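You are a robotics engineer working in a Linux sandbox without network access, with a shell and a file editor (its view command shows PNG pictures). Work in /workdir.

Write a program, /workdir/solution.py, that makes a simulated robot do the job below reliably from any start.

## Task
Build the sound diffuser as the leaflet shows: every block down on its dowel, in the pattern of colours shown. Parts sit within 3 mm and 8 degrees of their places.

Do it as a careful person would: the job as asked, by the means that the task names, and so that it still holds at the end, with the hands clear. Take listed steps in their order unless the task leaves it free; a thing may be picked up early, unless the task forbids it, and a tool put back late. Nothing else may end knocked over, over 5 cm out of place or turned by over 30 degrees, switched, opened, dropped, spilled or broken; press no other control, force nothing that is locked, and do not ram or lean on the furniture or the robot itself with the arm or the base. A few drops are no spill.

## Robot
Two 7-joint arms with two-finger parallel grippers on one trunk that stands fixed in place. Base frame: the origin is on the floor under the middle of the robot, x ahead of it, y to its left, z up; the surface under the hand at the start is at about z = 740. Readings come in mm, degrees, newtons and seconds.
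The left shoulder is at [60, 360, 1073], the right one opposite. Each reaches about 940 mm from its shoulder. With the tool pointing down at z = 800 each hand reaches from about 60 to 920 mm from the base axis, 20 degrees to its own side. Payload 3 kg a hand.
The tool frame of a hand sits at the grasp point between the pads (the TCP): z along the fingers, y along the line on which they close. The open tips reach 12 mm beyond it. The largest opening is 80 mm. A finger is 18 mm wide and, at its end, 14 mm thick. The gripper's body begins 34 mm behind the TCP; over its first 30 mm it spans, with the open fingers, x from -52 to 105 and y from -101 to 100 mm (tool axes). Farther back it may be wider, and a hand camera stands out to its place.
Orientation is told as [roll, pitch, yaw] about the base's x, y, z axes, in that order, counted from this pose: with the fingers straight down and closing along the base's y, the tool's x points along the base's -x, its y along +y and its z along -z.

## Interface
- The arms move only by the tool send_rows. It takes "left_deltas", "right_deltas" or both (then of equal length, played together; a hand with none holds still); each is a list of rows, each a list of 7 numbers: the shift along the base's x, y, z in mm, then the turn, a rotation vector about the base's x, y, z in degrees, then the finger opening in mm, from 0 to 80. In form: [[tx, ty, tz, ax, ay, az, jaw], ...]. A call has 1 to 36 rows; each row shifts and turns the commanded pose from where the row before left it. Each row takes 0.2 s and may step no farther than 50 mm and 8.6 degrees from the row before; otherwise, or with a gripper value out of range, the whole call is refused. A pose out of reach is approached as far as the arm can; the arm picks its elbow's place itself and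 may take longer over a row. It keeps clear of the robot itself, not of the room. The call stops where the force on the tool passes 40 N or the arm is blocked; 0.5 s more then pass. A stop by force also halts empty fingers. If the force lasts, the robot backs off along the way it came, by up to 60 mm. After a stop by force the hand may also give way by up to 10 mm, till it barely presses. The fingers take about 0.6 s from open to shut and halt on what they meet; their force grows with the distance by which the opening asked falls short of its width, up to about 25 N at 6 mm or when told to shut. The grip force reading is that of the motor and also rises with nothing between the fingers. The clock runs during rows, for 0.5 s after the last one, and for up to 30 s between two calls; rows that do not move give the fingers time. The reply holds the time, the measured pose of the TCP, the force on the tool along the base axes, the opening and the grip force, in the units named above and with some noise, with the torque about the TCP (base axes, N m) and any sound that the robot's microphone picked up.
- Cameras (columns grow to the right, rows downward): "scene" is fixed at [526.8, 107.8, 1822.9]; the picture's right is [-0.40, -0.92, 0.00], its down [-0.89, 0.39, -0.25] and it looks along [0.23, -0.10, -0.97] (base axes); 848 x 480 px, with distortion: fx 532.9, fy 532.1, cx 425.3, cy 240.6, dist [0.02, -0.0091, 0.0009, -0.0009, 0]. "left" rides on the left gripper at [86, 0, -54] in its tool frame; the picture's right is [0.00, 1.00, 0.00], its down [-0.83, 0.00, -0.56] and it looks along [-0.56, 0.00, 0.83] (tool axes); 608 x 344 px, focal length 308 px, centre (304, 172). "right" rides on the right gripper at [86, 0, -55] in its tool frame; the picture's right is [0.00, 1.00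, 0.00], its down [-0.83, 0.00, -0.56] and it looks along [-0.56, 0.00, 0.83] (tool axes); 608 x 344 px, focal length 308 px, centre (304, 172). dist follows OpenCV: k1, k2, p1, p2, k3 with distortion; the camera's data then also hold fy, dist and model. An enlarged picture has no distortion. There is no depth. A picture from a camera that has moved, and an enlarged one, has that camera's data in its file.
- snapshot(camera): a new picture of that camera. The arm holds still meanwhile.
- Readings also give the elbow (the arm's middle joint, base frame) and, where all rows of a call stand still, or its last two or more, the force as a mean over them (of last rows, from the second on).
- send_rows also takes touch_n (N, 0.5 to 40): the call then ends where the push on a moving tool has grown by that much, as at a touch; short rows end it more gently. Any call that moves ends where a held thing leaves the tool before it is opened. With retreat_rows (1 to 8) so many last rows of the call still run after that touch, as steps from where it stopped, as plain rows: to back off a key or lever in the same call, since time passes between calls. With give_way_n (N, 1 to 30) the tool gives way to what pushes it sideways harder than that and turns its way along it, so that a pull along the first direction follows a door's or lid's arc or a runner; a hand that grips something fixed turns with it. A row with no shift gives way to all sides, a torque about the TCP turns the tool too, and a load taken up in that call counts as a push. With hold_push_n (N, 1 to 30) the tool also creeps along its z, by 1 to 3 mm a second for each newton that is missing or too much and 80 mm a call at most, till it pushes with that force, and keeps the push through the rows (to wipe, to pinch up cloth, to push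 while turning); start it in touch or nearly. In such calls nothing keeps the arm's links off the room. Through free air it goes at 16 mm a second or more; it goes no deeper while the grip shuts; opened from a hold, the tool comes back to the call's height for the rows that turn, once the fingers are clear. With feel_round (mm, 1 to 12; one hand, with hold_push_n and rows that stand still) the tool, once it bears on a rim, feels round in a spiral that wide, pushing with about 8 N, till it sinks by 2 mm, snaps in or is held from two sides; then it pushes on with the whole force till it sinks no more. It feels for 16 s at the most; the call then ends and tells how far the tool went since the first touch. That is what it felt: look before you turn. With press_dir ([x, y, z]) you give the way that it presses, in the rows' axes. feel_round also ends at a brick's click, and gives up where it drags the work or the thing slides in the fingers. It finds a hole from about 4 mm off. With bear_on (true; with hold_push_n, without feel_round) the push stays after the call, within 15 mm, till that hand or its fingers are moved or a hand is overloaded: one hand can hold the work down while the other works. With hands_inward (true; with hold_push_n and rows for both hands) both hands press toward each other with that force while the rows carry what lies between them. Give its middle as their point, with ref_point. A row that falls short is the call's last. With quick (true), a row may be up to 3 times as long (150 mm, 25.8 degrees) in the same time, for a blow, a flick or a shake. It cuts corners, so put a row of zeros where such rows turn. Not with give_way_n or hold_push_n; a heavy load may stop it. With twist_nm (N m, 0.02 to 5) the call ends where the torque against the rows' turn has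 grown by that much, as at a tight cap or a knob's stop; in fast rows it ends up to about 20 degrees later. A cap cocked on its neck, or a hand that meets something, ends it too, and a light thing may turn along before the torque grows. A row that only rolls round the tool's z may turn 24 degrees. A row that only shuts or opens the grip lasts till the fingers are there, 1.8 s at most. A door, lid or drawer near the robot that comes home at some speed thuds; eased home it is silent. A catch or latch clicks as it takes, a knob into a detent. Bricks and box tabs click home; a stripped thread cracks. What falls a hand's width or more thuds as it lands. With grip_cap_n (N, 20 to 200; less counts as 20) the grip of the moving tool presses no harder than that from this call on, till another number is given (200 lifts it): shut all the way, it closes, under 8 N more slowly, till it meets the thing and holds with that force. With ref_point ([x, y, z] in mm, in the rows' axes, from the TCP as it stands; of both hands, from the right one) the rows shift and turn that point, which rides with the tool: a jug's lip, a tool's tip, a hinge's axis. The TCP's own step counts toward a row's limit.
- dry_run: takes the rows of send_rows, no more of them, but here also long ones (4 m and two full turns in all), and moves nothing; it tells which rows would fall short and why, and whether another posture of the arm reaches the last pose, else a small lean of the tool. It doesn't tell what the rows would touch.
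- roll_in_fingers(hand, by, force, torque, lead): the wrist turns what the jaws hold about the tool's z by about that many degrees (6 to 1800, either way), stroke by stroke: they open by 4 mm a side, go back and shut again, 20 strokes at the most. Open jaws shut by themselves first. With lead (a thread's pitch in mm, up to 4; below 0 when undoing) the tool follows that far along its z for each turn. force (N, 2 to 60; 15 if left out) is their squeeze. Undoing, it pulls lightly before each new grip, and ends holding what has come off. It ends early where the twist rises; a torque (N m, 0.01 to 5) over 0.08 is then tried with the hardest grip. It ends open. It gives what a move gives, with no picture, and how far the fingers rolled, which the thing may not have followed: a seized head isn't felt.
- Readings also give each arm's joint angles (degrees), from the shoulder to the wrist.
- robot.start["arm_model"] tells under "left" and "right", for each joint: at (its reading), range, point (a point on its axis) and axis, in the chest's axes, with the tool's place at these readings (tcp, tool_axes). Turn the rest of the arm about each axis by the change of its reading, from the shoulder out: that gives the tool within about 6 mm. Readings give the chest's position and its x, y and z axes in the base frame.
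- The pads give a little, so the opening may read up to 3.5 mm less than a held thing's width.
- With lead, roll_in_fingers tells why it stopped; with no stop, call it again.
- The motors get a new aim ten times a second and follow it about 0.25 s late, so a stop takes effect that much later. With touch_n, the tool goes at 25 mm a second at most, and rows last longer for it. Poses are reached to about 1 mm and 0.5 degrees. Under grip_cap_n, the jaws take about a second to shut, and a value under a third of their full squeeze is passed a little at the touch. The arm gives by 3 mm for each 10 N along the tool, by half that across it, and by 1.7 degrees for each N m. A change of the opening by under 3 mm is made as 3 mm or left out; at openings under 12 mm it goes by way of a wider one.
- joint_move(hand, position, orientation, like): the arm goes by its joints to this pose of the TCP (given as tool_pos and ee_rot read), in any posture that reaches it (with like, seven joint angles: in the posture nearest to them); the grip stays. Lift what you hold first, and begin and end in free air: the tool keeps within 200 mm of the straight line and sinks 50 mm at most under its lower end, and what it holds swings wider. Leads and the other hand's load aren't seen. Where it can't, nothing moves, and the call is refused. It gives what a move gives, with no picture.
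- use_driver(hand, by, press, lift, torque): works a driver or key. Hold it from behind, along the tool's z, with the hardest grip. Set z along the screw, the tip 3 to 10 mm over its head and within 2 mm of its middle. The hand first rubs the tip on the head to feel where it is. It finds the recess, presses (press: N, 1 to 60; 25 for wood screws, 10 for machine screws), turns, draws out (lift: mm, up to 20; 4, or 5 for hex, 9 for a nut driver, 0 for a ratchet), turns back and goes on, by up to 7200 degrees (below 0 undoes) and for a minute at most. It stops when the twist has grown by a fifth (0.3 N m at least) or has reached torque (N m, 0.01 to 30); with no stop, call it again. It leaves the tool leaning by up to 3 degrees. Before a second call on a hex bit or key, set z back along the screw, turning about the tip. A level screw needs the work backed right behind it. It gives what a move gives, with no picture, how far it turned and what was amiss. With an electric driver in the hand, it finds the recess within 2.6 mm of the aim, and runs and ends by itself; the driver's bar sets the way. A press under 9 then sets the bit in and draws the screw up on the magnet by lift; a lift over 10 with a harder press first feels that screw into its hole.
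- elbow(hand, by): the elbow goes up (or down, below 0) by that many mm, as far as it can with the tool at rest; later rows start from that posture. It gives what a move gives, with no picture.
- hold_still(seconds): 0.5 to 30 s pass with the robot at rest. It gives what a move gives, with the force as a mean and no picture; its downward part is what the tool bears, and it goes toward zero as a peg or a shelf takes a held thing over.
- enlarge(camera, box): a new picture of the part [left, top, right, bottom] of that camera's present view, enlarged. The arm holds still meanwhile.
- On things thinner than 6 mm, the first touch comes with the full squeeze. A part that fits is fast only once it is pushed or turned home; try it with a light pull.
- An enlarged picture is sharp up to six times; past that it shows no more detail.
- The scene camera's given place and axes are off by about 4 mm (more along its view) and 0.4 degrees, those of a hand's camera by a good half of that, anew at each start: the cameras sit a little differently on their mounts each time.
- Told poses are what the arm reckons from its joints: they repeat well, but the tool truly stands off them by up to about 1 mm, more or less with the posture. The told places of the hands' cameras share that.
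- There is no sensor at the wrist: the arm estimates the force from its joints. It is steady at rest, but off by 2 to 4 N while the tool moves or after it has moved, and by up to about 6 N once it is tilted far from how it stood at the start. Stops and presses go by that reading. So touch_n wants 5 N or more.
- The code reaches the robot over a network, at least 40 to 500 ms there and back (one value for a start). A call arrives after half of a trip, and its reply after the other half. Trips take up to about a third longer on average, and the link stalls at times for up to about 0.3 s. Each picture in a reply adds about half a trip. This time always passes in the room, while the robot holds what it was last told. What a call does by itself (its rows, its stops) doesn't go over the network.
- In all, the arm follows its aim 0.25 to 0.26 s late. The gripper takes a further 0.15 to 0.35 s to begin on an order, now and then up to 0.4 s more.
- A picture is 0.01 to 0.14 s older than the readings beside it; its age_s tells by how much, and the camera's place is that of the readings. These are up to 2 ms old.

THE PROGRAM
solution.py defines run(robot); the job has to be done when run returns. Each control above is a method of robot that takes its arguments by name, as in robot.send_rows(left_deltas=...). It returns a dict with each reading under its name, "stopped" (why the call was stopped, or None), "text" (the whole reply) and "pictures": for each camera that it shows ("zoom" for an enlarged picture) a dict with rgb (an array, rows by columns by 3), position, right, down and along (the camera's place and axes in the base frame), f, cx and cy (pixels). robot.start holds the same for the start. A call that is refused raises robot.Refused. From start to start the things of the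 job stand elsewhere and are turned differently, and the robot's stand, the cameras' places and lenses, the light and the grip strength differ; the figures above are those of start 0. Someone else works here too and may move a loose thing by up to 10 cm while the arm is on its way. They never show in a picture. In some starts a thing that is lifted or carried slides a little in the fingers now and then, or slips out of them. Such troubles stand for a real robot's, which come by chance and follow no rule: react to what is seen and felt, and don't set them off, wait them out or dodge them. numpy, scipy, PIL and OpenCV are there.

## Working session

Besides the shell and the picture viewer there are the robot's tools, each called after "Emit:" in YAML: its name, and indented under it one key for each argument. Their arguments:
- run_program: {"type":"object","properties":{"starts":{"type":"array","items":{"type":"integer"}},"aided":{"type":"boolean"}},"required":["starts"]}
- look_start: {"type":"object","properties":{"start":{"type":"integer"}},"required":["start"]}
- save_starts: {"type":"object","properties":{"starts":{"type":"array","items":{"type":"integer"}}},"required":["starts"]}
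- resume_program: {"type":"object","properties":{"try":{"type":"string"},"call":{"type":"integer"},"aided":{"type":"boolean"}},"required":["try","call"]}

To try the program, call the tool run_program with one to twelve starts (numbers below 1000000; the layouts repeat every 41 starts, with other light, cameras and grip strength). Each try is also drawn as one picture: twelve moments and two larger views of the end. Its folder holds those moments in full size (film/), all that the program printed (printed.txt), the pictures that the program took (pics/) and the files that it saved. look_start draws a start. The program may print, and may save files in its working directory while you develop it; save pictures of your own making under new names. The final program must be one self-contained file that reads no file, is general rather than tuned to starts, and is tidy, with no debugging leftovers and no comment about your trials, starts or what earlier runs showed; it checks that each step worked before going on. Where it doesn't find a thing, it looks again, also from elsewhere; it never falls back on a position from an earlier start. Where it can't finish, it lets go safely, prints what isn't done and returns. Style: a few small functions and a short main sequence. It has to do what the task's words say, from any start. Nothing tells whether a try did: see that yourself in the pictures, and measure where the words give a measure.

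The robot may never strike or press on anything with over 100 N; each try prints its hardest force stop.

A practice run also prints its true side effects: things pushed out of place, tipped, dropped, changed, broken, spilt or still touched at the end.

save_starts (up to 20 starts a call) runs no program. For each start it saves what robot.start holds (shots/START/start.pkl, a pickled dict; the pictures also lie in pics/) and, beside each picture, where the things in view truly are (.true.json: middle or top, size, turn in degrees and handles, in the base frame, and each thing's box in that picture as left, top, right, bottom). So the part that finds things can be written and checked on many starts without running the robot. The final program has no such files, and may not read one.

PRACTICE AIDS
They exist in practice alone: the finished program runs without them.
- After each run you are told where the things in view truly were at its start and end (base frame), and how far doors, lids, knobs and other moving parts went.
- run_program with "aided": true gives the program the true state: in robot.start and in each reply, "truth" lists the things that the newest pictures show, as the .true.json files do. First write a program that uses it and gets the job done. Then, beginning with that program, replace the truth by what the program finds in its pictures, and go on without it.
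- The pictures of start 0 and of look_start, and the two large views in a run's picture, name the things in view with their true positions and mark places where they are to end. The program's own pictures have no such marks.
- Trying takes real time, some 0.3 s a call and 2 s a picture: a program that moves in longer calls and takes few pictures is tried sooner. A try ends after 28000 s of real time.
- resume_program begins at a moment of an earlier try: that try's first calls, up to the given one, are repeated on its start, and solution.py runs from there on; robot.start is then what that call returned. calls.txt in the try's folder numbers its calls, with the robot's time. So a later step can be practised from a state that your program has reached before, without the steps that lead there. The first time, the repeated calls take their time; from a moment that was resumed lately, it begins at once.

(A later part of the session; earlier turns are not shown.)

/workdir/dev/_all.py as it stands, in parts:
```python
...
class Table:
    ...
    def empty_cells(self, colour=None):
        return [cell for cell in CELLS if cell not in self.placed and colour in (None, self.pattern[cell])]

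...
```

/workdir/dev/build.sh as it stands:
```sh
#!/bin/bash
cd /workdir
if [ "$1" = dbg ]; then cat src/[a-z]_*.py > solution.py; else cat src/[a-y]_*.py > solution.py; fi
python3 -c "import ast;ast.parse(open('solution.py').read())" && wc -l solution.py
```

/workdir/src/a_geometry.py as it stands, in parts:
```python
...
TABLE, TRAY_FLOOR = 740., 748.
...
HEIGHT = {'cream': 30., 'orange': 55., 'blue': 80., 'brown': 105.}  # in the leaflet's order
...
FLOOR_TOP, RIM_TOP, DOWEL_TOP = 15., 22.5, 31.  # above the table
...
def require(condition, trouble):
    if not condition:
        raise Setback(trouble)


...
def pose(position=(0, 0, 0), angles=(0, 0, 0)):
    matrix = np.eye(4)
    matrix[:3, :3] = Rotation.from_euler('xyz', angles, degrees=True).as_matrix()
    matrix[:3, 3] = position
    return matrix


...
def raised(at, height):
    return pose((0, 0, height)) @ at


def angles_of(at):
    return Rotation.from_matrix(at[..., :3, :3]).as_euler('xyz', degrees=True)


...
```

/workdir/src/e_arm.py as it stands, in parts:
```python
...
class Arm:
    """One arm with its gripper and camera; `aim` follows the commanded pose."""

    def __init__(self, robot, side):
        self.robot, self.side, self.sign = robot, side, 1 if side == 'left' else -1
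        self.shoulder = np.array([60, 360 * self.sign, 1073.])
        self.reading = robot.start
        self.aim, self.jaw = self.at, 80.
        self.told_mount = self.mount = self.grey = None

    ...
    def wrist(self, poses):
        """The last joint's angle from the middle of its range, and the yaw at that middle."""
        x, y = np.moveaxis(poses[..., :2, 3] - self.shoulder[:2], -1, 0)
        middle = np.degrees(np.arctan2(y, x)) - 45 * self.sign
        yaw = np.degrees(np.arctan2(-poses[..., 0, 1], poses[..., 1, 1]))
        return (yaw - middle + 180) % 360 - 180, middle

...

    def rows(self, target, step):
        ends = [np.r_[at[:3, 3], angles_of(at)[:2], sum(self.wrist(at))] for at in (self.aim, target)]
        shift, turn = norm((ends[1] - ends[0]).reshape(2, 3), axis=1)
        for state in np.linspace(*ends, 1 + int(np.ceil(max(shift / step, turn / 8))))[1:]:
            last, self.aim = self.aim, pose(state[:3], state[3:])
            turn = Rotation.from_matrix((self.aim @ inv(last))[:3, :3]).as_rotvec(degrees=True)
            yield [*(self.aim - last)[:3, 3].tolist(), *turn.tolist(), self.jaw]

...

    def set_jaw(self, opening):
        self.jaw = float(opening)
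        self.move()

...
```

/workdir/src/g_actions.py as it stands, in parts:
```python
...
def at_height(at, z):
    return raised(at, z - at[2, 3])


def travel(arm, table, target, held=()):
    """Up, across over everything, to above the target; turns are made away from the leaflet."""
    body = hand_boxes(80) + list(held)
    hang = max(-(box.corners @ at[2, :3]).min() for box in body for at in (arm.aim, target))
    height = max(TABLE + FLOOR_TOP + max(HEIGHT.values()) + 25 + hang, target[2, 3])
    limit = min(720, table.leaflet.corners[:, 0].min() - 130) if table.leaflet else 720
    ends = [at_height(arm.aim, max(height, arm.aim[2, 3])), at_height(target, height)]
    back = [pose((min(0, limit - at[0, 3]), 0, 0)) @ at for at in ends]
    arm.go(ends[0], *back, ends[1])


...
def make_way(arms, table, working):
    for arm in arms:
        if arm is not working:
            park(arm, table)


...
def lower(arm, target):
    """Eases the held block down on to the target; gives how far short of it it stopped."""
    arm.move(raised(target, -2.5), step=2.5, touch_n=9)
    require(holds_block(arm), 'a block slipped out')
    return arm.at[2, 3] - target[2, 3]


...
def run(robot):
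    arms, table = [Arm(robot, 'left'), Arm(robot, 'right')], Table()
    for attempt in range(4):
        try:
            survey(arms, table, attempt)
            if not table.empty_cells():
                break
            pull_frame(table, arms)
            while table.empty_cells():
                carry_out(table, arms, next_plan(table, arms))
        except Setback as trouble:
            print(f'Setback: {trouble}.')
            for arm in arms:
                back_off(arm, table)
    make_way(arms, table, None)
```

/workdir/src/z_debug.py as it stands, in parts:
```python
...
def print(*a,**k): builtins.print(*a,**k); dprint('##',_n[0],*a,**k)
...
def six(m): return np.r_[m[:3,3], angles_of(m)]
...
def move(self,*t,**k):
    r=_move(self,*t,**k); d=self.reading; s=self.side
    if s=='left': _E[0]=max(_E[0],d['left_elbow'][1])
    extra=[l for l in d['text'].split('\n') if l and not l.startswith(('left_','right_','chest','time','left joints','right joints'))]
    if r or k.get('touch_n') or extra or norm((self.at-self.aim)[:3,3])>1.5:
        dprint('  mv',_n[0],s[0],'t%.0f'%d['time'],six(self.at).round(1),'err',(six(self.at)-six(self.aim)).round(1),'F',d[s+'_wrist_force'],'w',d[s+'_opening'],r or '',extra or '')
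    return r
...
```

Emit:
run_program:
  starts: [0]

```text
start 0: the program crashed; ended at 555 s after 238 calls; force stops 0; side effects: none; picture: runs/010_start0/film.png
truly, at the start (base frame, mm): diffuser frame middle [785.0, -47.0, 755.0], turned 50.0 degrees; cream block middle [645.0, 359.0, 763.0], turned -20.0 degrees; orange block middle [550.0, -440.0, 767.0], turned 143.0 degrees; cream block middle [469.0, 136.0, 755.0], turned 16.0 degrees; blue block middle [822.0, 376.0, 788.0], turned -165.0 degrees; brown block middle [899.0, 347.0, 800.0], turned 105.0 degrees; orange block middle [743.0, -259.0, 775.0], turned -21.0 degrees; orange block middle [755.0, 317.0, 775.0], turned -86.0 degrees; brown block middle [858.0, -365.0, 800.0], turned -88.0 degrees; blue block middle [868.0, -266.0, 788.0], turned 91.0 degrees; cream block middle [492.0, -255.0, 755.0], turned -92.0 degrees; orange block middle [813.0, 299.0, 775.0], turned -87.0 degrees; blue block middle [760.0, -449.0, 788.0], turned -86.0 degrees; blue block middle [790.0, 237.0, 788.0], turned 43.0 degrees; cream block middle [539.0, 122.0, 755.0], turned 69.0 degrees; brown block middle [828.0, -427.0, 800.0], turned 162.0 degrees
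truly, at the end (base frame, mm): diffuser frame middle [633.0, -46.0, 755.0], turned 50.0 degrees; cream block middle [676.0, 52.0, 770.0], turned -41.0 degrees; orange block middle [635.0, -127.0, 782.0], turned 141.0 degrees; cream block middle [571.0, -74.0, 770.0], turned -39.0 degrees; blue block middle [822.0, 376.0, 788.0], turned -165.0 degrees; brown block middle [899.0, 347.0, 800.0], turned 105.0 degrees; orange block middle [682.0, -6.0, 782.0], turned 51.0 degrees; orange block middle [624.0, -11.0, 782.0], turned -130.0 degrees; brown block middle [858.0, -365.0, 800.0], turned -88.0 degrees; blue block middle [868.0, -266.0, 788.0], turned 91.0 degrees; cream block middle [608.0, -159.0, 770.0], turned -129.0 degrees; orange block middle [814.0, 301.0, 775.0], turned -86.0 degrees; blue block middle [760.0, -449.0, 788.0], turned -86.0 degrees; blue block middle [790.0, 237.0, 788.0], turned 43.0 degrees; cream block middle [655.0, -37.0, 770.0], turned 51.0 degrees; brown block middle [828.0, -427.0, 800.0], turned 162.0 degrees
Setback: a cream block is not where it was.
Setback: a orange block would not go down on its dowel.
Setback: the left arm fell short.
Setback: the left arm fell short.
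Traceback (most recent call last):
  File "solution.py", line 1058, in run
    _run(Counter(robot)); print('max left elbow y',_E[0])
    ~~~~^^^^^^^^^^^^^^^^
  File "solution.py", line 1012, in run
    make_way(arms, table, None)
    ~~~~~~~~^^^^^^^^^^^^^^^^^^^
  File "solution.py", line 813, in make_way
    park(arm, table)
    ~~~~^^^^^^^^^^^^
  File "solution.py", line 807, in park
    travel(arm, table, rest)
    ~~~~~~^^^^^^^^^^^^^^^^^^
  File "solution.py", line 801, in travel
    arm.go(ends[0], *back, ends[1])
    ~~~~~~^^^^^^^^^^^^^^^^^^^^^^^^^
  File "solution.py", line 602, in go
    require(norm((self.at - self.aim)[:3, 3]) < 6, f'the {self.side} arm fell short')
    ~~~~~~~^^^^^^^^^^^^^^^^^^^^^^^^^^^^^^^^^^^^^^^^^^^^^^^^^^^^^^^^^^^^^^^^^^^^^^^^^^
  File "solution.py", line 52, in require
    raise Setback(trouble)
<run_path>.Setback: the left arm fell short
```

```bash
cd /workdir && ls runs/010_start0 | head -20; cut -c1-220 runs/010_start0/log.txt
```

```text
calls.txt
film
film.png
fit_004_pad.pkl
fit_015_pad.pkl
fit_028_floor.pkl
fit_030_floor.pkl
fit_036_floor.pkl
fit_038_cream.pkl
fit_040_cream.pkl
fit_044_cream.pkl
fit_044_floor.pkl
fit_046_cream.pkl
fit_046_floor.pkl
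fit_052_cream.pkl
fit_054_cream.pkl
fit_058_cream.pkl
fit_058_floor.pkl
fit_060_cream.pkl
fit_060_floor.pkl
   fit 4 pad [ 1.55  0.1  -0.85  0.    0.    0.  ] 0.97
   fit 15 pad [-2.8  -0.39  0.6   0.    0.    0.  ] 0.91
br 0.72 [ 855 -366]; br 0.74 [899 348]; br 0.54 [ 825 -427]; br 0.66 [888 231]; bl 0.65 [ 759 -449]; bl 0.62 [ 867 -266]; bl 0.72 [823 377]; bl 0.64 [790 238]; or 0.50 [ 550 -441]; or 0.55 [ 723 -367]; or 0.68 [755 317];
   fit 28 floor [-0.28 -0.71  0.    0.    0.   -0.16] 0.83
  mv 29 r t79 [715.7 -42.9 808.1  -0.2  -0.1  50.1] err [ 0.2 -0.1 -0.4 -0.2 -0.1  0.2] F [1.3, -0.9, 1.3] w 28.5  
   fit 30 floor [-0.45 -0.23  0.    0.    0.    0.04] 0.82
  mv 31 r t83 [716.4 -43.4 768.5  -0.2  -0.1  50.1] err [ 1.  -0.1  0.  -0.2 -0.1  0.2] F [0.8, -2.7, -0.4] w 28.5  
  mv 33 r t92 [565.8 -43.7 768.5  -0.2  -0.2  50.1] err [ 0.4 -0.4  0.  -0.2 -0.2  0.2] F [5.0, -2.6, 1.3] w 9.9  
   fit 36 floor [0.97 0.17 0.   0.   0.   0.17] 0.84
PLAN 36 right cream [ 489. -256.  755.] -> (2, 0) [ 609. -160.  770.] grip [0. 9. 0.] score 10.7 elbow 365.9
   fit 38 cream [ 1.03  0.78  0.    0.    0.   -2.81] 0.97
  mv 39 r t104 [ 490.4 -254.8  803.7   -0.1    0.2   87.8] err [ 0.2 -0.  -0.3 -0.1  0.2  0.1] F [2.2, -1.2, 0.1] w 49.9  
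   fit 40 cream [ 0.17 -0.11  0.    0.    0.   -0.08] 0.82
  mv 41 r t107 [ 490.6 -255.2  763.4   -0.1    0.2   87.8] err [ 0.2 -0.3 -0.6 -0.1  0.2  0.2] F [0.7, -0.8, -0.6] w 49.9  
   fit 44 cream [-0.7  -0.32  0.06  0.11 -1.56  0.08] 1.00
   fit 44 floor [-0.   -0.1  -0.13  0.   -0.15 -0.  ] 1.00
   fit 46 cream [-0.24 -0.03  0.11 -0.37  0.02 -0.16] 0.90
   fit 46 floor [-0.12  0.45  0.58 -0.07 -0.37  0.11] 0.92
  mv 48 r t120 [ 609.9 -159.8  778.5    0.2    1.2   50.3] err [0. 0. 0. 0. 0. 0.] F [1.0, 0.1, 1.4] w 39.8 stopped in row 11 (right hand): the force on the tool changed by as much as was asked; the commanded pose now li
PLAN 50 right cream [ 662. -366.  763.] -> (2, 2) [662. -96. 770.] grip [0. 9. 0.] score 10.4 elbow 365.9
   fit 52 cream [-0.47  0.62  0.    0.    0.   -0.14] 1.00
  mv 53 r t132 [ 661.8 -365.8  811.7    0.1   -0.1    2.2] err [-0.  -0.5 -0.3  0.1 -0.1 -0.1] F [2.8, -1.3, 0.7] w 49.8  
   fit 54 cream [-0.36  0.2   0.    0.    0.   -0.07] 0.93
  mv 55 r t135 [ 661.2 -365.6  772.     0.1   -0.1    2.2] err [-0.3 -0.5  0.   0.1 -0.1 -0.1] F [0.6, -1.1, 0.4] w 49.8  
   fit 58 cream [-0.34 -0.5  -0.22 -0.16 -1.83  0.11] 1.00
   fit 58 floor [ 0.15 -0.02 -0.5  -0.1   0.44 -0.39] 0.90
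   fit 60 cream [-0.11 -0.13  0.01 -0.49  0.6  -0.47] 0.91
   fit 60 floor [-0.44  0.41 -0.2   0.07  0.01  0.08] 0.81
  mv 62 r t148 [661.7 -96.7 779.4   0.4   1.   50.2] err [0. 0. 0. 0. 0. 0.] F [1.8, -1.9, 0.7] w 39.8 stopped in row 11 (right hand): the force on the tool changed by as much as was asked; the commanded pose now lies on
PLAN 64 left cream [645. 359. 763.] -> (0, 5) [678.  51. 770.] grip [0. 9. 0.] score 10.2 elbow 365.9
  mv 66 l t158 [643.7 359.1 898.4  -0.1   0.3 -19.8] err [-1.2 -0.2  1.4 -0.1  0.3 -0. ] F [-1.3, -2.1, 0.1] w 49.9  
   fit 67 cream [-1.15 -0.46  0.    0.    0.   -0.36] 0.96
  mv 68 l t163 [643.  358.8 813.4  -0.1   0.3 -20.3] err [-0.8 -0.   1.4 -0.1  0.3 -0.2] F [-0.2, -2.2, 0.4] w 49.9  
   fit 69 cream [0.11 0.22 0.   0.   0.   0.5 ] 0.82
  mv 70 l t166 [643.1 359.  773.2  -0.1   0.3 -19.8] err [-0.8 -0.1  1.2 -0.1  0.3 -0.2] F [-0.4, -0.7, 2.5] w 49.9  
   fit 73 cream [ 0.85 -0.07 -4.74 -0.18 -0.52  0.09] 0.75
   fit 73 floor [ 0.61  0.56  0.83 -0.5   0.13 -0.12] 0.81
  mv 74 l t175 [675.4  52.8 809.1   0.    0.3 -40.4] err [-0.8 -0.4  1.9 -0.   0.1  0.1] F [-0.6, -0.3, 0.3] w 39.8  
   fit 75 cream [-0.28  0.31  0.15  0.52  0.87  0.53] 0.82
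   fit 75 floor [-0.28 -0.33  0.65 -0.39  0.12 -0.1 ] 0.79
  mv 76 l t177 [677.2  52.6 806.2  -0.7  -0.9 -41.3] err [-0.6  0.   1.6 -0.1  0.3 -0.1] F [-1.6, -0.7, 2.0] w 39.8  
  mv 77 l t180 [677.5  52.5 784.8  -0.4  -0.9 -41.3] err [-0.3 -0.1  4.7  0.2  0.3 -0.1] F [-3.4, 1.1, 8.9] w 39.8  
   fit 79 cream [ 0.04 -0.05 -0.01  0.4   0.28  0.25] 0.84
   fit 79 floor [ 0.08  0.14  0.36 -0.01  0.02  0.01] 0.79
  mv 81 l t187 [677.2  52.5 784.8  -0.6  -1.3 -41.3] err [0. 0. 0. 0. 0. 0.] F [1.1, 1.4, 0.7] w 39.8 stopped in row 11 (left hand): the force on the tool changed by as much as was asked; the commanded pose now lies on t
PLAN 83 right cream [540. 122. 755.] -> (0, 1) [571. -74. 769.] grip [0. 9. 0.] score 10.2 elbow 365.9
   fit 86 cream [-2.6  -0.05  0.    0.    0.    0.08] 0.82
  mv 87 r t205 [537.7 120.9 804.9   0.3   0.1 158.8] err [ 0.3 -0.8  0.9  0.3  0.1 -0.1] F [1.9, -1.0, -0.1] w 49.6  
   fit 88 cream [3.52 0.83 0.   0.   0.   0.78] 0.08
## 88 Setback: a cream block is not where it was.
br 0.76 [ 856 -366]; br 0.77 [899 348]; br 0.63 [ 825 -428]; br 0.81 [887 230]; bl 0.60 [ 760 -450]; bl 0.69 [ 865 -267]; bl 0.65 [822 375]; bl 0.73 [790 238]; or 0.52 [ 551 -441]; or 0.70 [755 317]; or 0.51 [ 724 -368];
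PLAN 108 right cream [469. 137. 755.] -> (0, 1) [572. -75. 770.] grip [0. 9. 0.] score 10.4 elbow 365.9
  mv 110 r t274 [467.6 138.2 900.3   0.    0.2 102. ] err [-1.1  1.1 -0.2  0.   0.2  0.4] F [2.3, -2.0, 0.0] w 49.6  
   fit 111 cream [-0.66 -0.51  0.    0.    0.    4.48] 1.00
  mv 112 r t280 [466.9 137.2 803.2   0.    0.2 106.4] err [-1.2  0.6 -0.8  0.   0.2  0.3] F [0.1, -1.5, -0.2] w 49.6  
   fit 113 cream [-0.16 -0.34  0.    0.    0.   -0.07] 0.84
  mv 114 r t284 [466.2 136.7 763.9   0.    0.2 106.4] err [-1.7  0.4 -0.1  0.   0.2  0.3] F [2.0, -1.4, 0.5] w 49.6  
  mv 115 r t286 [466.3 137.  764.2  -0.2   0.2 106.4] err [-1.6  0.7  0.2 -0.2  0.2  0.3] F [1.6, -1.6, 2.7] w 39.6  
   fit 117 cream [-1.44  1.27 -0.16 -0.18 -0.93  0.91] 0.98
   fit 117 floor [-0.18  1.25 -0.02  0.04 -0.01 -0.22] 0.94
   fit 119 cream [-0.04  0.04 -0.03  0.15  0.15  0.19] 0.98
   fit 119 floor [-0.05  0.28  0.4  -0.08 -0.21  0.21] 0.80
  mv 121 r t298 [573.5 -72.9 779.3  -0.3   0.6  49.3] err [0. 0. 0. 0. 0. 0.] F [0.4, -1.4, 1.1] w 39.6 stopped in row 11 (right hand): the force on the tool changed by as much as was asked; the commanded pose now lies o
PLAN 123 right cream [540.  47. 755.] -> (1, 3) [656. -38. 770.] grip [0. 9. 0.] score 10.2 elbow 365.9
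   fit 125 cream [-0.06  2.24  0.    0.    0.    1.72] 0.93
  mv 126 r t309 [539.3  48.8 803.8   0.    0.   57.6] err [-0.3 -0.5 -0.2  0.   0.  -0.2] F [-0.4, -3.1, 0.6] w 49.6  
   fit 127 cream [-0.11 -0.12  0.    0.    0.   -0.13] 0.78
  mv 128 r t312 [539.4  48.9 763.6   0.    0.   57.6] err [-0.1 -0.3 -0.4  0.   0.  -0.1] F [1.4, -1.3, 0.4] w 49.6  
   fit 131 cream [-0.54 -0.07 -0.32 -0.42 -1.11  0.03] 0.90
   fit 131 floor [ 0.2  -0.28 -0.72  0.06  0.02  0.04] 0.93
   fit 133 cream [-0.07 -0.07  0.08 -0.02 -0.38 -0.28] 0.89
   fit 133 floor [-0.1   0.1  -0.39 -0.    0.16 -0.08] 0.68
  mv 135 r t326 [656.6 -38.  779.3   0.3   1.3  50.1] err [0. 0. 0. 0. 0. 0.] F [0.4, -0.5, 1.9] w 39.8 stopped in row 17 (right hand): the force on the tool changed by as much as was asked; the commanded pose now lies o
PLAN 137 right orange [ 551. -441.  768.] -> (2, 1) [ 634. -127.  782.] grip [ 0.  18.5  0. ] score 14.4 elbow 365.9
   fit 139 orange [-1.01  1.28  0.    0.    0.   -0.18] 0.90
  mv 140 r t338 [ 550.1 -439.6  825.6    0.3   -0.1   52.8] err [ 0.3 -0.2 -0.4  0.3 -0.1 -0.1] F [0.2, -1.4, 1.0] w 49.5  
   fit 141 orange [ 0.06 -0.14  0.    0.    0.   -0.38] 0.71
  mv 142 r t342 [ 549.8 -440.1  785.3    0.3   -0.1   52.8] err [-0.  -0.6 -0.7  0.3 -0.1  0.3] F [1.5, -1.8, 0.4] w 49.5  
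   fit 145 orange [-0.2  -0.26 -0.27  0.17 -0.23  0.5 ] 0.94
   fit 145 floor [ 0.45 -0.19 -0.41  0.25  0.05 -0.01] 0.95
   fit 147 orange [-0.04 -0.04 -0.03 -0.5   0.55 -0.36] 0.92
   fit 147 floor [-0.41  0.67 -0.83  0.05  0.11  0.18] 0.81
  mv 149 r t357 [ 635.3 -127.9  800.1    0.7   -0.1   49.7] err [-0.  -0.5  2.3 -0.3  0.3 -0.1] F [-2.3, -2.6, 5.2] w 39.8  
  mv 150 r t359 [ 635.2 -127.7  800.2    0.7   -0.1   49.7] err [-0.1 -0.3  2.4 -0.3  0.3 -0.1] F [0.1, -1.6, -0.9] w 44.7  
PLAN 151 right orange [ 724. -368.  776.] -> (1, 0) [ 576. -132.  783.] grip [ 0.  18.5  0. ] score 14.0 elbow 365.9
  mv 152 r t364 [ 724.1 -369.3  897.2    0.     0.2  -28.8] err [ 0.1 -1.3 -0.8  0.   0.2 -0.2] F [0.9, -3.1, -0.2] w 49.6  
   fit 153 orange [ 0.74  0.09  0.    0.    0.   -6.59] 0.94
  mv 154 r t369 [ 724.  -368.8  833.5    0.     0.2  -35. ] err [-0.7 -0.9 -0.5  0.   0.2  0.2] F [2.7, -2.4, 0.9] w 49.6  
   fit 155 orange [ 0.31  0.19  0.    0.    0.   -0.31] 0.80
  mv 156 r t372 [ 724.5 -368.5  793.4   -0.     0.2  -35.5] err [-0.5 -0.8 -0.6 -0.   0.2  0. ] F [1.4, -1.8, -0.3] w 49.6  
  mv 158 r t381 [ 576.8 -133.4  929.9    0.4   -0.4  139.7] err [-0.3 -1.9 -0.7  0.3 -0.3 -0.3] F [3.1, -1.6, 0.0] w 39.8  
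   fit 159 orange [-0.28 -0.91 -0.71  0.13  0.23 -0.05] 0.79
   fit 159 floor [-1.31  0.61 -0.24  0.03 -0.05 -0.21] 0.91
  mv 160 r t384 [ 574.5 -133.8  861.3   -0.1   -0.4  140. ] err [-0.2 -1.4 -0.8 -0.  -0.   0.1] F [0.5, -0.4, -0.6] w 39.8  
   fit 161 orange [ 0.06 -0.01  0.01 -0.14  0.16 -0.  ] 0.65
   fit 161 floor [ 0.16 -0.44 -0.26 -0.   -0.08 -0.  ] 0.76
  mv 162 r t386 [ 576.5 -132.9  861.2    0.    -0.4  140. ] err [-0.1 -1.7 -0.9  0.1  0.1  0.2] F [0.5, -0.7, -1.1] w 39.6  
  mv 163 r t392 [ 576.1 -132.3  801.     0.    -0.4  140. ] err [0. 0. 0. 0. 0. 0.] F [2.5, -1.7, 0.3] w 39.6 stopped in row 27 (right hand): the force on the tool changed by as much as was asked; the commanded pose now 
PLAN 165 right orange [ 741. -260.  776.] -> (1, 4) [682.  -7. 783.] grip [ 0.  18.5  0. ] score 13.5 elbow 365.9
   fit 167 orange [1.61 0.1  0.   0.   0.   7.88] 0.98
  mv 168 r t406 [ 742.2 -260.   834.     0.1    0.   -21.7] err [-0.9  0.1  0.   0.1  0.  -0.2] F [2.4, -1.5, 1.5] w 49.6  
   fit 169 orange [-0.58  0.55  0.    0.    0.    0.54] 0.70
  mv 170 r t409 [ 741.4 -259.5  794.1    0.1    0.   -21.2] err [-1.1  0.   0.1  0.1  0.  -0.3] F [1.8, -0.7, 1.3] w 49.6  
   fit 173 orange [ 0.31 -0.38 -0.61 -0.71  0.09 -0.44] 0.90
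   fit 173 floor [ 1.65 -0.99 -0.68 -0.15 -0.14  0.08] 0.90
   fit 175 orange [-0.67 -0.07  0.16 -0.23 -0.49 -0.03] 0.84
   fit 175 floor [-0.35  0.38 -0.3  -0.2  -0.02 -0.02] 0.69
  mv 177 r t425 [682.6  -7.5 801.3   1.1   0.2  50.2] err [-0.4 -0.4  2.8  0.  -0.2 -0.2] F [1.7, -5.0, 4.8] w 39.8  
  mv 178 r t427 [682.5  -7.5 801.2   1.    0.1  50.2] err [-0.5 -0.4  2.7 -0.1 -0.3 -0.2] F [2.5, -3.3, 0.5] w 44.7  
PLAN 179 left orange [755. 317. 776.] -> (0, 3) [624. -11. 783.] grip [  0.   18.5 -36. ] score 7.4 elbow 365.9
   fit 182 orange [-1.82 -0.56  0.    0.    0.    2.  ] 1.00
  mv 183 l t440 [753.5 317.  835.5  -0.3 -36.1   3.4] err [ 0.6  0.1  1.5 -0.3 -0.1  0.3] F [-1.8, -0.8, 1.1] w 49.6  
   fit 184 orange [1.25 0.16 0.   0.   0.   0.17] 0.73
  mv 185 l t443 [754.  317.  795.4  -0.3 -36.1   3.4] err [-0.1 -0.   1.4 -0.3 -0.1  0.1] F [-0.6, -0.9, 3.0] w 49.6  
   fit 188 orange [ 1.1  -0.09 -0.39 -0.43 -0.28  0.13] 0.77
   fit 188 floor [-0.26  0.04 -0.88 -0.1   0.32  0.25] 0.67
   fit 190 orange [ 0.31  0.24 -0.78  0.12 -0.61 -0.05] 0.64
   fit 190 floor [ 0.11  0.38 -0.23 -0.16  0.15 -0.45] 0.65
  mv 192 l t460 [624.5 -11.1 802.4  -0.2 -35.6 -39.8] err [ 0.5 -0.3  3.5 -0.1 -0.4  0.4] F [-1.4, -1.2, 3.1] w 39.8  
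  mv 193 l t461 [624.1 -10.5 801.1  -0.2 -35.6 -39.8] err [ 0.1  0.3  2.2 -0.1 -0.4  0.4] F [-1.6, -2.2, 0.1] w 44.7  
  mv 194 l t463 [624.2 -10.3 835.9  -0.2 -35.6 -39.8] err [ 0.2  0.5  2.  -0.1 -0.4  0.5] F [-2.9, -3.2, 0.3] w 44.7  
PLAN 194 left orange [814. 300. 776.] -> (2, 5) [740.  -1. 782.] grip [11.  24.5  0. ] score 3.4 elbow 365.9
  mv 195 l t467 [813.9 289.7 912.6   0.1  -0.3 -86.6] err [-0.3  0.9  1.8  0.1 -0.3  0.1] F [-0.5, -2.3, -0.2] w 49.6  
   fit 196 orange [-0.75  0.41  0.    0.    0.   -0.02] 0.78
  mv 197 l t471 [813.3 289.8 842.3   0.2  -0.3 -86.5] err [-0.1  0.6  2.3  0.2 -0.3  0.2] F [-1.3, -2.4, 0.1] w 49.6  
   fit 198 orange [ 0.01 -0.11  0.    0.    0.   -0.84] 0.64
  mv 199 l t475 [813.4 289.4 802.    0.2  -0.4 -87.5] err [ 0.1  0.3  2.   0.2 -0.4  0. ] F [-1.3, -1.3, 2.4] w 49.6  
  mv 200 l t477 [813.3 289.4 802.2   0.2  -0.3 -87.5] err [ 0.   0.3  2.2  0.2 -0.3  0. ] F [-0.8, -1.7, 2.3] w 39.4  
  mv 201 l t481 [748.9  -7.2 941.8   0.2  -0.6 -40.4] err [ 0.3  0.7  2.4  0.3 -0.  -0.1] F [-0.7, -0.6, 0.6] w 39.4  
   fit 202 orange [ 1.1   0.26 -0.95  0.04 -0.3  -0.01] 0.86
   fit 202 floor [-0.41 -0.07 -0.15 -0.    0.    0.38] 0.86
  mv 203 l t484 [747.5  -5.7 873.    0.1  -0.6 -39.9] err [ 0.4  1.3  2.3  0.2 -0.3  0. ] F [0.3, -1.6, 0.7] w 39.4  
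   fit 204 orange [ 0.05  0.1  -0.05 -0.06  0.22  0.19] 0.77
   fit 204 floor [ 0.41  0.08  0.19  0.04  0.15 -0.06] 0.77
  mv 205 l t486 [748.   -7.5 870.7  -0.5  -0.3 -39.9] err [ 0.2  0.9  2.5 -0.1 -0.2  0.3] F [-0.3, -0.9, -0.3] w 39.4  
  mv 206 l t492 [748.8  -7.5 809.6  -0.1  -0.4 -39.9] err [ 1.   0.9  4.9  0.3 -0.3  0.3] F [3.4, -0.2, 5.6] w 39.4  
  mv 207 l t494 [747.6  -7.9 873.8  -0.5  -0.3 -39.9] err [-0.2  0.5  3.  -0.1 -0.2  0.3] F [-0.3, 1.1, -0.2] w 39.4  
   fit 208 orange [ 0.08  0.01 -0.02  0.18  0.08  0.14] 0.79
   fit 208 floor [-0.47  0.22  0.1   0.    0.04  0.23] 0.75
  mv 209 l t497 [747.9  -6.3 870.5  -0.4  -0.8 -40.4] err [ 0.4  1.1  3.2 -0.1 -0.4  0. ] F [-1.4, -2.3, -1.6] w 39.4  
  mv 210 l t503 [748.2  -6.8 809.5  -0.2  -0.7 -40.4] err [ 0.7  0.6  5.7  0.1 -0.3  0. ] F [1.3, 0.6, 3.9] w 39.4  
  mv 211 l t505 [747.5  -6.  874.2  -0.4  -0.8 -40.4] err [ 0.   1.4  3.5 -0.1 -0.4  0. ] F [-1.0, -1.3, -2.5] w 39.4  
   fit 212 orange [-0.06  0.1   0.03  0.07 -0.02  0.28] 0.81
   fit 212 floor [ 0.41  0.32  0.19 -0.01 -0.07  0.04] 0.80
  mv 213 l t508 [747.3  -6.4 870.6  -0.5  -0.3 -40.4] err [ 0.1  1.4  3.4 -0.1 -0.2 -0. ] F [-0.3, -1.8, 0.3] w 39.4  
  mv 214 l t514 [747.9  -6.8 809.4  -0.3  -0.2 -40.4] err [ 0.7  1.   5.7  0.1 -0.1 -0. ] F [2.2, 0.1, 2.8] w 39.4  
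  mv 215 l t516 [747.3  -6.8 875.7  -0.5  -0.3 -40.4] err [ 0.1  1.   4.9 -0.1 -0.2 -0. ] F [-0.2, -1.7, -0.7] w 39.4  
   fit 216 orange [ 0.02 -0.02 -0.   -0.05 -0.   -0.09] 0.79
   fit 216 floor [-0.45  0.48  0.08  0.09  0.03  0.2 ] 0.82
  mv 217 l t519 [745.9  -4.9 875.5  -0.4  -0.8 -39.9] err [ 0.   0.8  4.9  0.  -0.4  0.1] F [-0.5, -0.9, 0.2] w 39.4  
   fit 218 orange [ 0.01 -0.05 -0.01  0.03 -0.04 -0.08] 0.79
   fit 218 floor [ 0.06  0.04  0.56  0.01 -0.01 -0.04] 0.76
  mv 219 l t521 [745.9  -4.9 875.5  -0.4  -0.8 -39.9] err [-0.   0.8  4.4  0.  -0.4  0.1] F [-0.4, -0.9, 0.2] w 39.4  
   fit 220 orange [ 0.02  0.03 -0.    0.02  0.07  0.09] 0.79
   fit 220 floor [-0.08 -0.05  0.35 -0.07 -0.   -0.04] 0.77
  mv 221 l t524 [745.9  -4.9 875.5  -0.4  -0.8 -39.9] err [ 0.1  0.9  4.5  0.1 -0.3  0.2] F [-0.5, -0.9, 0.2] w 39.4  
   fit 222 orange [ 0.01 -0.02 -0.01  0.03 -0.03 -0.04] 0.80
   fit 222 floor [ 0.04 -0.01  0.38 -0.01 -0.    0.  ] 0.76
  mv 223 l t526 [745.9  -4.9 875.5  -0.4  -0.8 -39.9] err [ 0.   0.8  4.5  0.1 -0.3  0.2] F [-0.4, -1.0, 0.2] w 39.4  
  mv 224 l t530 [814.3 289.7 944.1   0.1  -0.7 -86.3] err [ 0.1  0.6  4.6 -0.1 -0.4  0.3] F [0.0, -2.1, 0.7] w 39.4  
   fit 225 orange [ 1.16  0.08 -0.91 -0.78 -0.24 -0.63] 0.71
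  mv 226 l t536 [813.7 290.6 820.2   1.2  -0.3 -85.8] err [-0.3  0.3  5.1  0.2 -0.2  0.2] F [1.4, -2.1, -0.5] w 39.4  
  mv 227 l t539 [813.8 291.3 806.2   1.2  -0.3 -85.8] err [-0.2  1.   5.6  0.2 -0.2  0.2] F [-0.4, -1.2, 0.5] w 39.4  
  mv 228 l t540 [813.9 291.2 806.2   1.2  -0.3 -85.8] err [-0.1  0.9  5.6  0.2 -0.2  0.2] F [-0.4, -1.2, 0.7] w 44.5  
  mv 229 l t542 [814.  290.8 840.4   1.2  -0.3 -85.8] err [-0.   0.5  4.8  0.2 -0.2  0.2] F [0.3, -1.3, -1.6] w 44.5  
## 229 Setback: a orange block would not go down on its dowel.
  mv 230 l t544 [813.9 291.  955.3   1.1  -0.4 -85.8] err [-0.1  0.7  5.3  0.1 -0.3  0.2] F [-0.7, -1.4, 0.3] w 44.5  
  mv 232 l t547 [ 812.2  290.6 1145.4    1.1   -0.5  -85.9] err [252.2  28.9  -4.6   1.1 -34.5 -85.9] F [-0.7, -0.8, -0.2] w 80.0  ['left hand out of reach, approached as far as the arm can: row 5 (row 5: the arm is stre
## 232 Setback: the left arm fell short.
  mv 233 l t548 [ 812.4  291.8 1144.7    1.    -0.4  -85.8] err [252.4  30.1  -5.3   1.  -34.4 -85.8] F [0.1, -0.2, 1.0] w 80.0  
  mv 235 l t550 [ 812.1  292.1 1147.3    1.2   -0.5  -85.9] err [212.1  30.4 -27.7   1.2 -34.5 -85.9] F [0.1, -0.6, -0.4] w 80.0  ['left hand out of reach, approached as far as the arm can: row 1 (row 1: the arm is stret
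## 235 Setback: the left arm fell short.
  mv 236 l t551 [ 812.   292.1 1147.4    1.2   -0.5  -85.8] err [212.   30.4 -27.6   1.2 -34.5 -85.8] F [0.0, -0.8, -0.1] w 80.0  
  mv 238 l t555 [ 811.9  392.8 1022.4   35.3   -2.6  -86.7] err [211.9  31.1 -27.6  35.3  -2.6 -86.7] F [-0.1, -2.0, 0.0] w 80.0  
```

View /workdir/runs/010_start0/film.png

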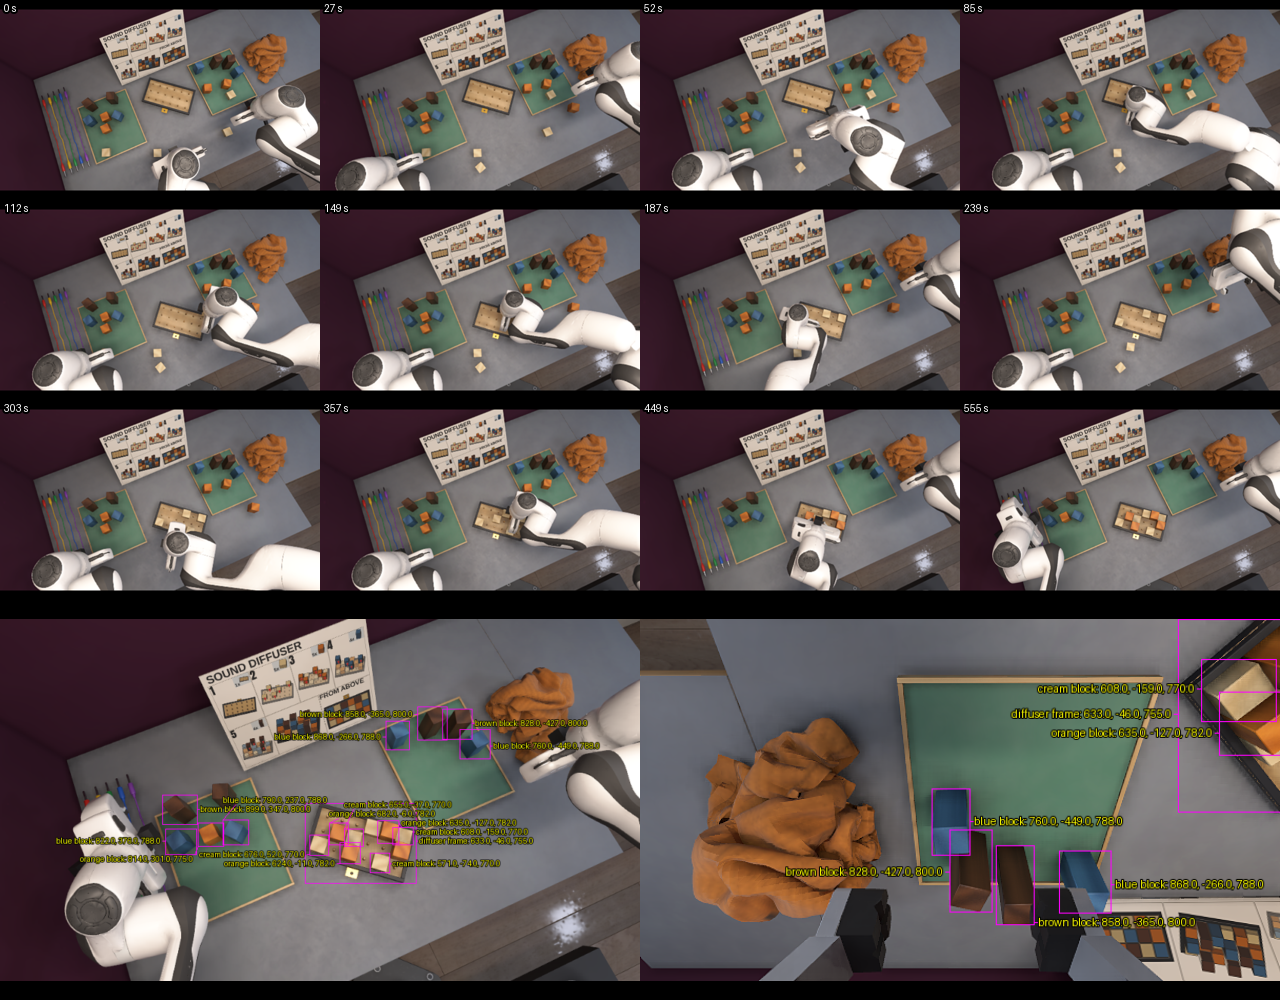

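```bash
cd /workdir && python3 - <<'E'
import re
s=open('src/e_arm.py').read()
s=s.replace('''    """One arm with its gripper and camera; `aim` follows the commanded pose."""''','''    """One arm with its gripper and camera."""''')
s=s.replace('''        self.reading = robot.start
        self.aim, self.jaw = self.at, 80.
''','''        self.reading, self.jaw = robot.start, 80.
''')
a=s.index("    def rows(self"); b=s.index("    def set_jaw")
s=s[:a]+'''    def rows(self, targets, step):
        """Rows from the present pose through the targets, the wrist staying within its range."""
        last = self.at
        for target in targets:
            ends = [np.r_[at[:3, 3], angles_of(at)[:2], sum(self.wrist(at))] for at in (last, target)]
            shift, turn = norm((ends[1] - ends[0]).reshape(2, 3), axis=1)
            for state in np.linspace(*ends, 1 + int(np.ceil(max(shift / step, turn / 8))))[1:]:
                at = pose(state[:3], state[3:])
                turn = Rotation.from_matrix((at @ inv(last))[:3, :3]).as_rotvec(degrees=True)
                yield [*(at - last)[:3, 3].tolist(), *turn.tolist(), self.jaw]
                last = at
        yield [0.] * 6 + [self.jaw]

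    def move(self, *targets, step=45, **options):
        """Moves through the targets; gives the reason if it was stopped."""
        rows = list(self.rows(targets, step))
        for first in range(0, len(rows), 36):
            self.reading = self.robot.send_rows(**{self.side + '_deltas': rows[first:first + 36]}, **options)
            if self.reading['stopped']:
                return self.reading['stopped']
        return None

    def go(self, *targets, **options):
        stop = self.move(*targets, **options)
        require(not stop, f'the {self.side} arm {stop}')
        require(norm((self.at - targets[-1])[:3, 3]) < 6, f'the {self.side} arm fell short')

'''+s[b:]
open('src/e_arm.py','w').write(s)
s=open('src/g_actions.py').read()
s=s.replace('arm.aim','arm.at')
s=s.replace('''    height = max(TABLE + FLOOR_TOP + max(HEIGHT.values()) + 25 + hang, target[2, 3])
''','''    height = TABLE + FLOOR_TOP + max(HEIGHT.values()) + 25 + hang
''')
s=s.replace('''ends = [at_height(arm.at, max(height, arm.at[2, 3])), at_height(target, height)]''','''ends = [at_height(at, max(height, at[2, 3])) for at in (arm.at, target)]''')
s=s.replace("if norm(arm.at - rest) > .1:","if norm(arm.at - rest) > 5:")
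s=s.replace("if lower(arm, raised(arm.at, -entry)) < 2:","if lower(arm, place_z) < 4:")
s=s.replace("        arm.go(error @ arm.at)\n        if lower(arm, place_z) < 4:","        arm.go(raised(home, entry))\n        if lower(arm, home) < 4:")
s=s.replace("for attempt in range(4):","for attempt in range(6):")
s=s.replace('''    make_way(arms, table, None)
''','''    make_way(arms, table, None)
    print('empty', table.empty_cells())
''')
open('src/g_actions.py','w').write(s)
s=open('src/z_debug.py').read()
s=s.replace("    if r or k.get('touch_n') or extra or norm((self.at-self.aim)[:3,3])>1.5:","    aim=t[-1] if t else self.at\n    if r or k.get('touch_n') or extra or norm((self.at-aim)[:3,3])>1.5:").replace("six(self.aim)","six(aim)").replace("r or '',extra or ''","(r or '')[:70],extra or ''")
open('src/z_debug.py','w').write(s)
E
grep -n "aim" src/*.py; sed -n '/^def insert/,/^def stand/p' src/g_actions.py; dev/build.sh dbg
```

```text
src/z_debug.py:22:    aim=t[-1] if t else self.at
src/z_debug.py:23:    if r or k.get('touch_n') or extra or norm((self.at-aim)[:3,3])>1.5:
src/z_debug.py:24:        dprint('  mv',_n[0],s[0],'t%.0f'%d['time'],six(self.at).round(1),'err',(six(self.at)-six(aim)).round(1),'F',d[s+'_wrist_force'],'w',d[s+'_opening'],(r or '')[:70],extra or '')
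def insert(table, plan, held):
    """Lines the block up over its dowel, by pictures that show both, and lowers it home."""
    arm, place = plan.arm, inv(table.frame) @ plan.target
    around = [HEIGHT[colour] for cell, colour in table.placed.items()
              if norm(np.subtract(cell, plan.cell)) < 2]
    entry = max(around + [DOWEL_TOP - FLOOR_TOP]) + 6
    travel(arm, table, plan.target @ inv(held.at), [held])
    for _ in range(8):
        view = arm.look()
        held = check_hold(arm, view, held)
        frame = check_frame(table, view, table.loose() + moved([held], view.hand), (2, 2, 1.5, .15, .15, 1))
        home = at_height(table.frame, frame[2, 3]) @ place @ inv(held.at)
        error = raised(home, entry) @ inv(view.hand)
        off = norm(apply(error, view.hand[:3, 3]) - view.hand[:3, 3])
        if off > 4:
            arm.go(at_height(home, arm.at[2, 3]), raised(home, entry), step=25)
            continue
        arm.go(raised(home, entry))
        if lower(arm, home) < 4:
            release(arm)
            table.placed[plan.cell] = held.kind
            return
        arm.go(at_height(arm.at, home[2, 3] + entry), step=10)
    raise Setback(f'a {held.kind} block would not go down on its dowel')


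def stand(table, arm, held, target):
1063 solution.py
```

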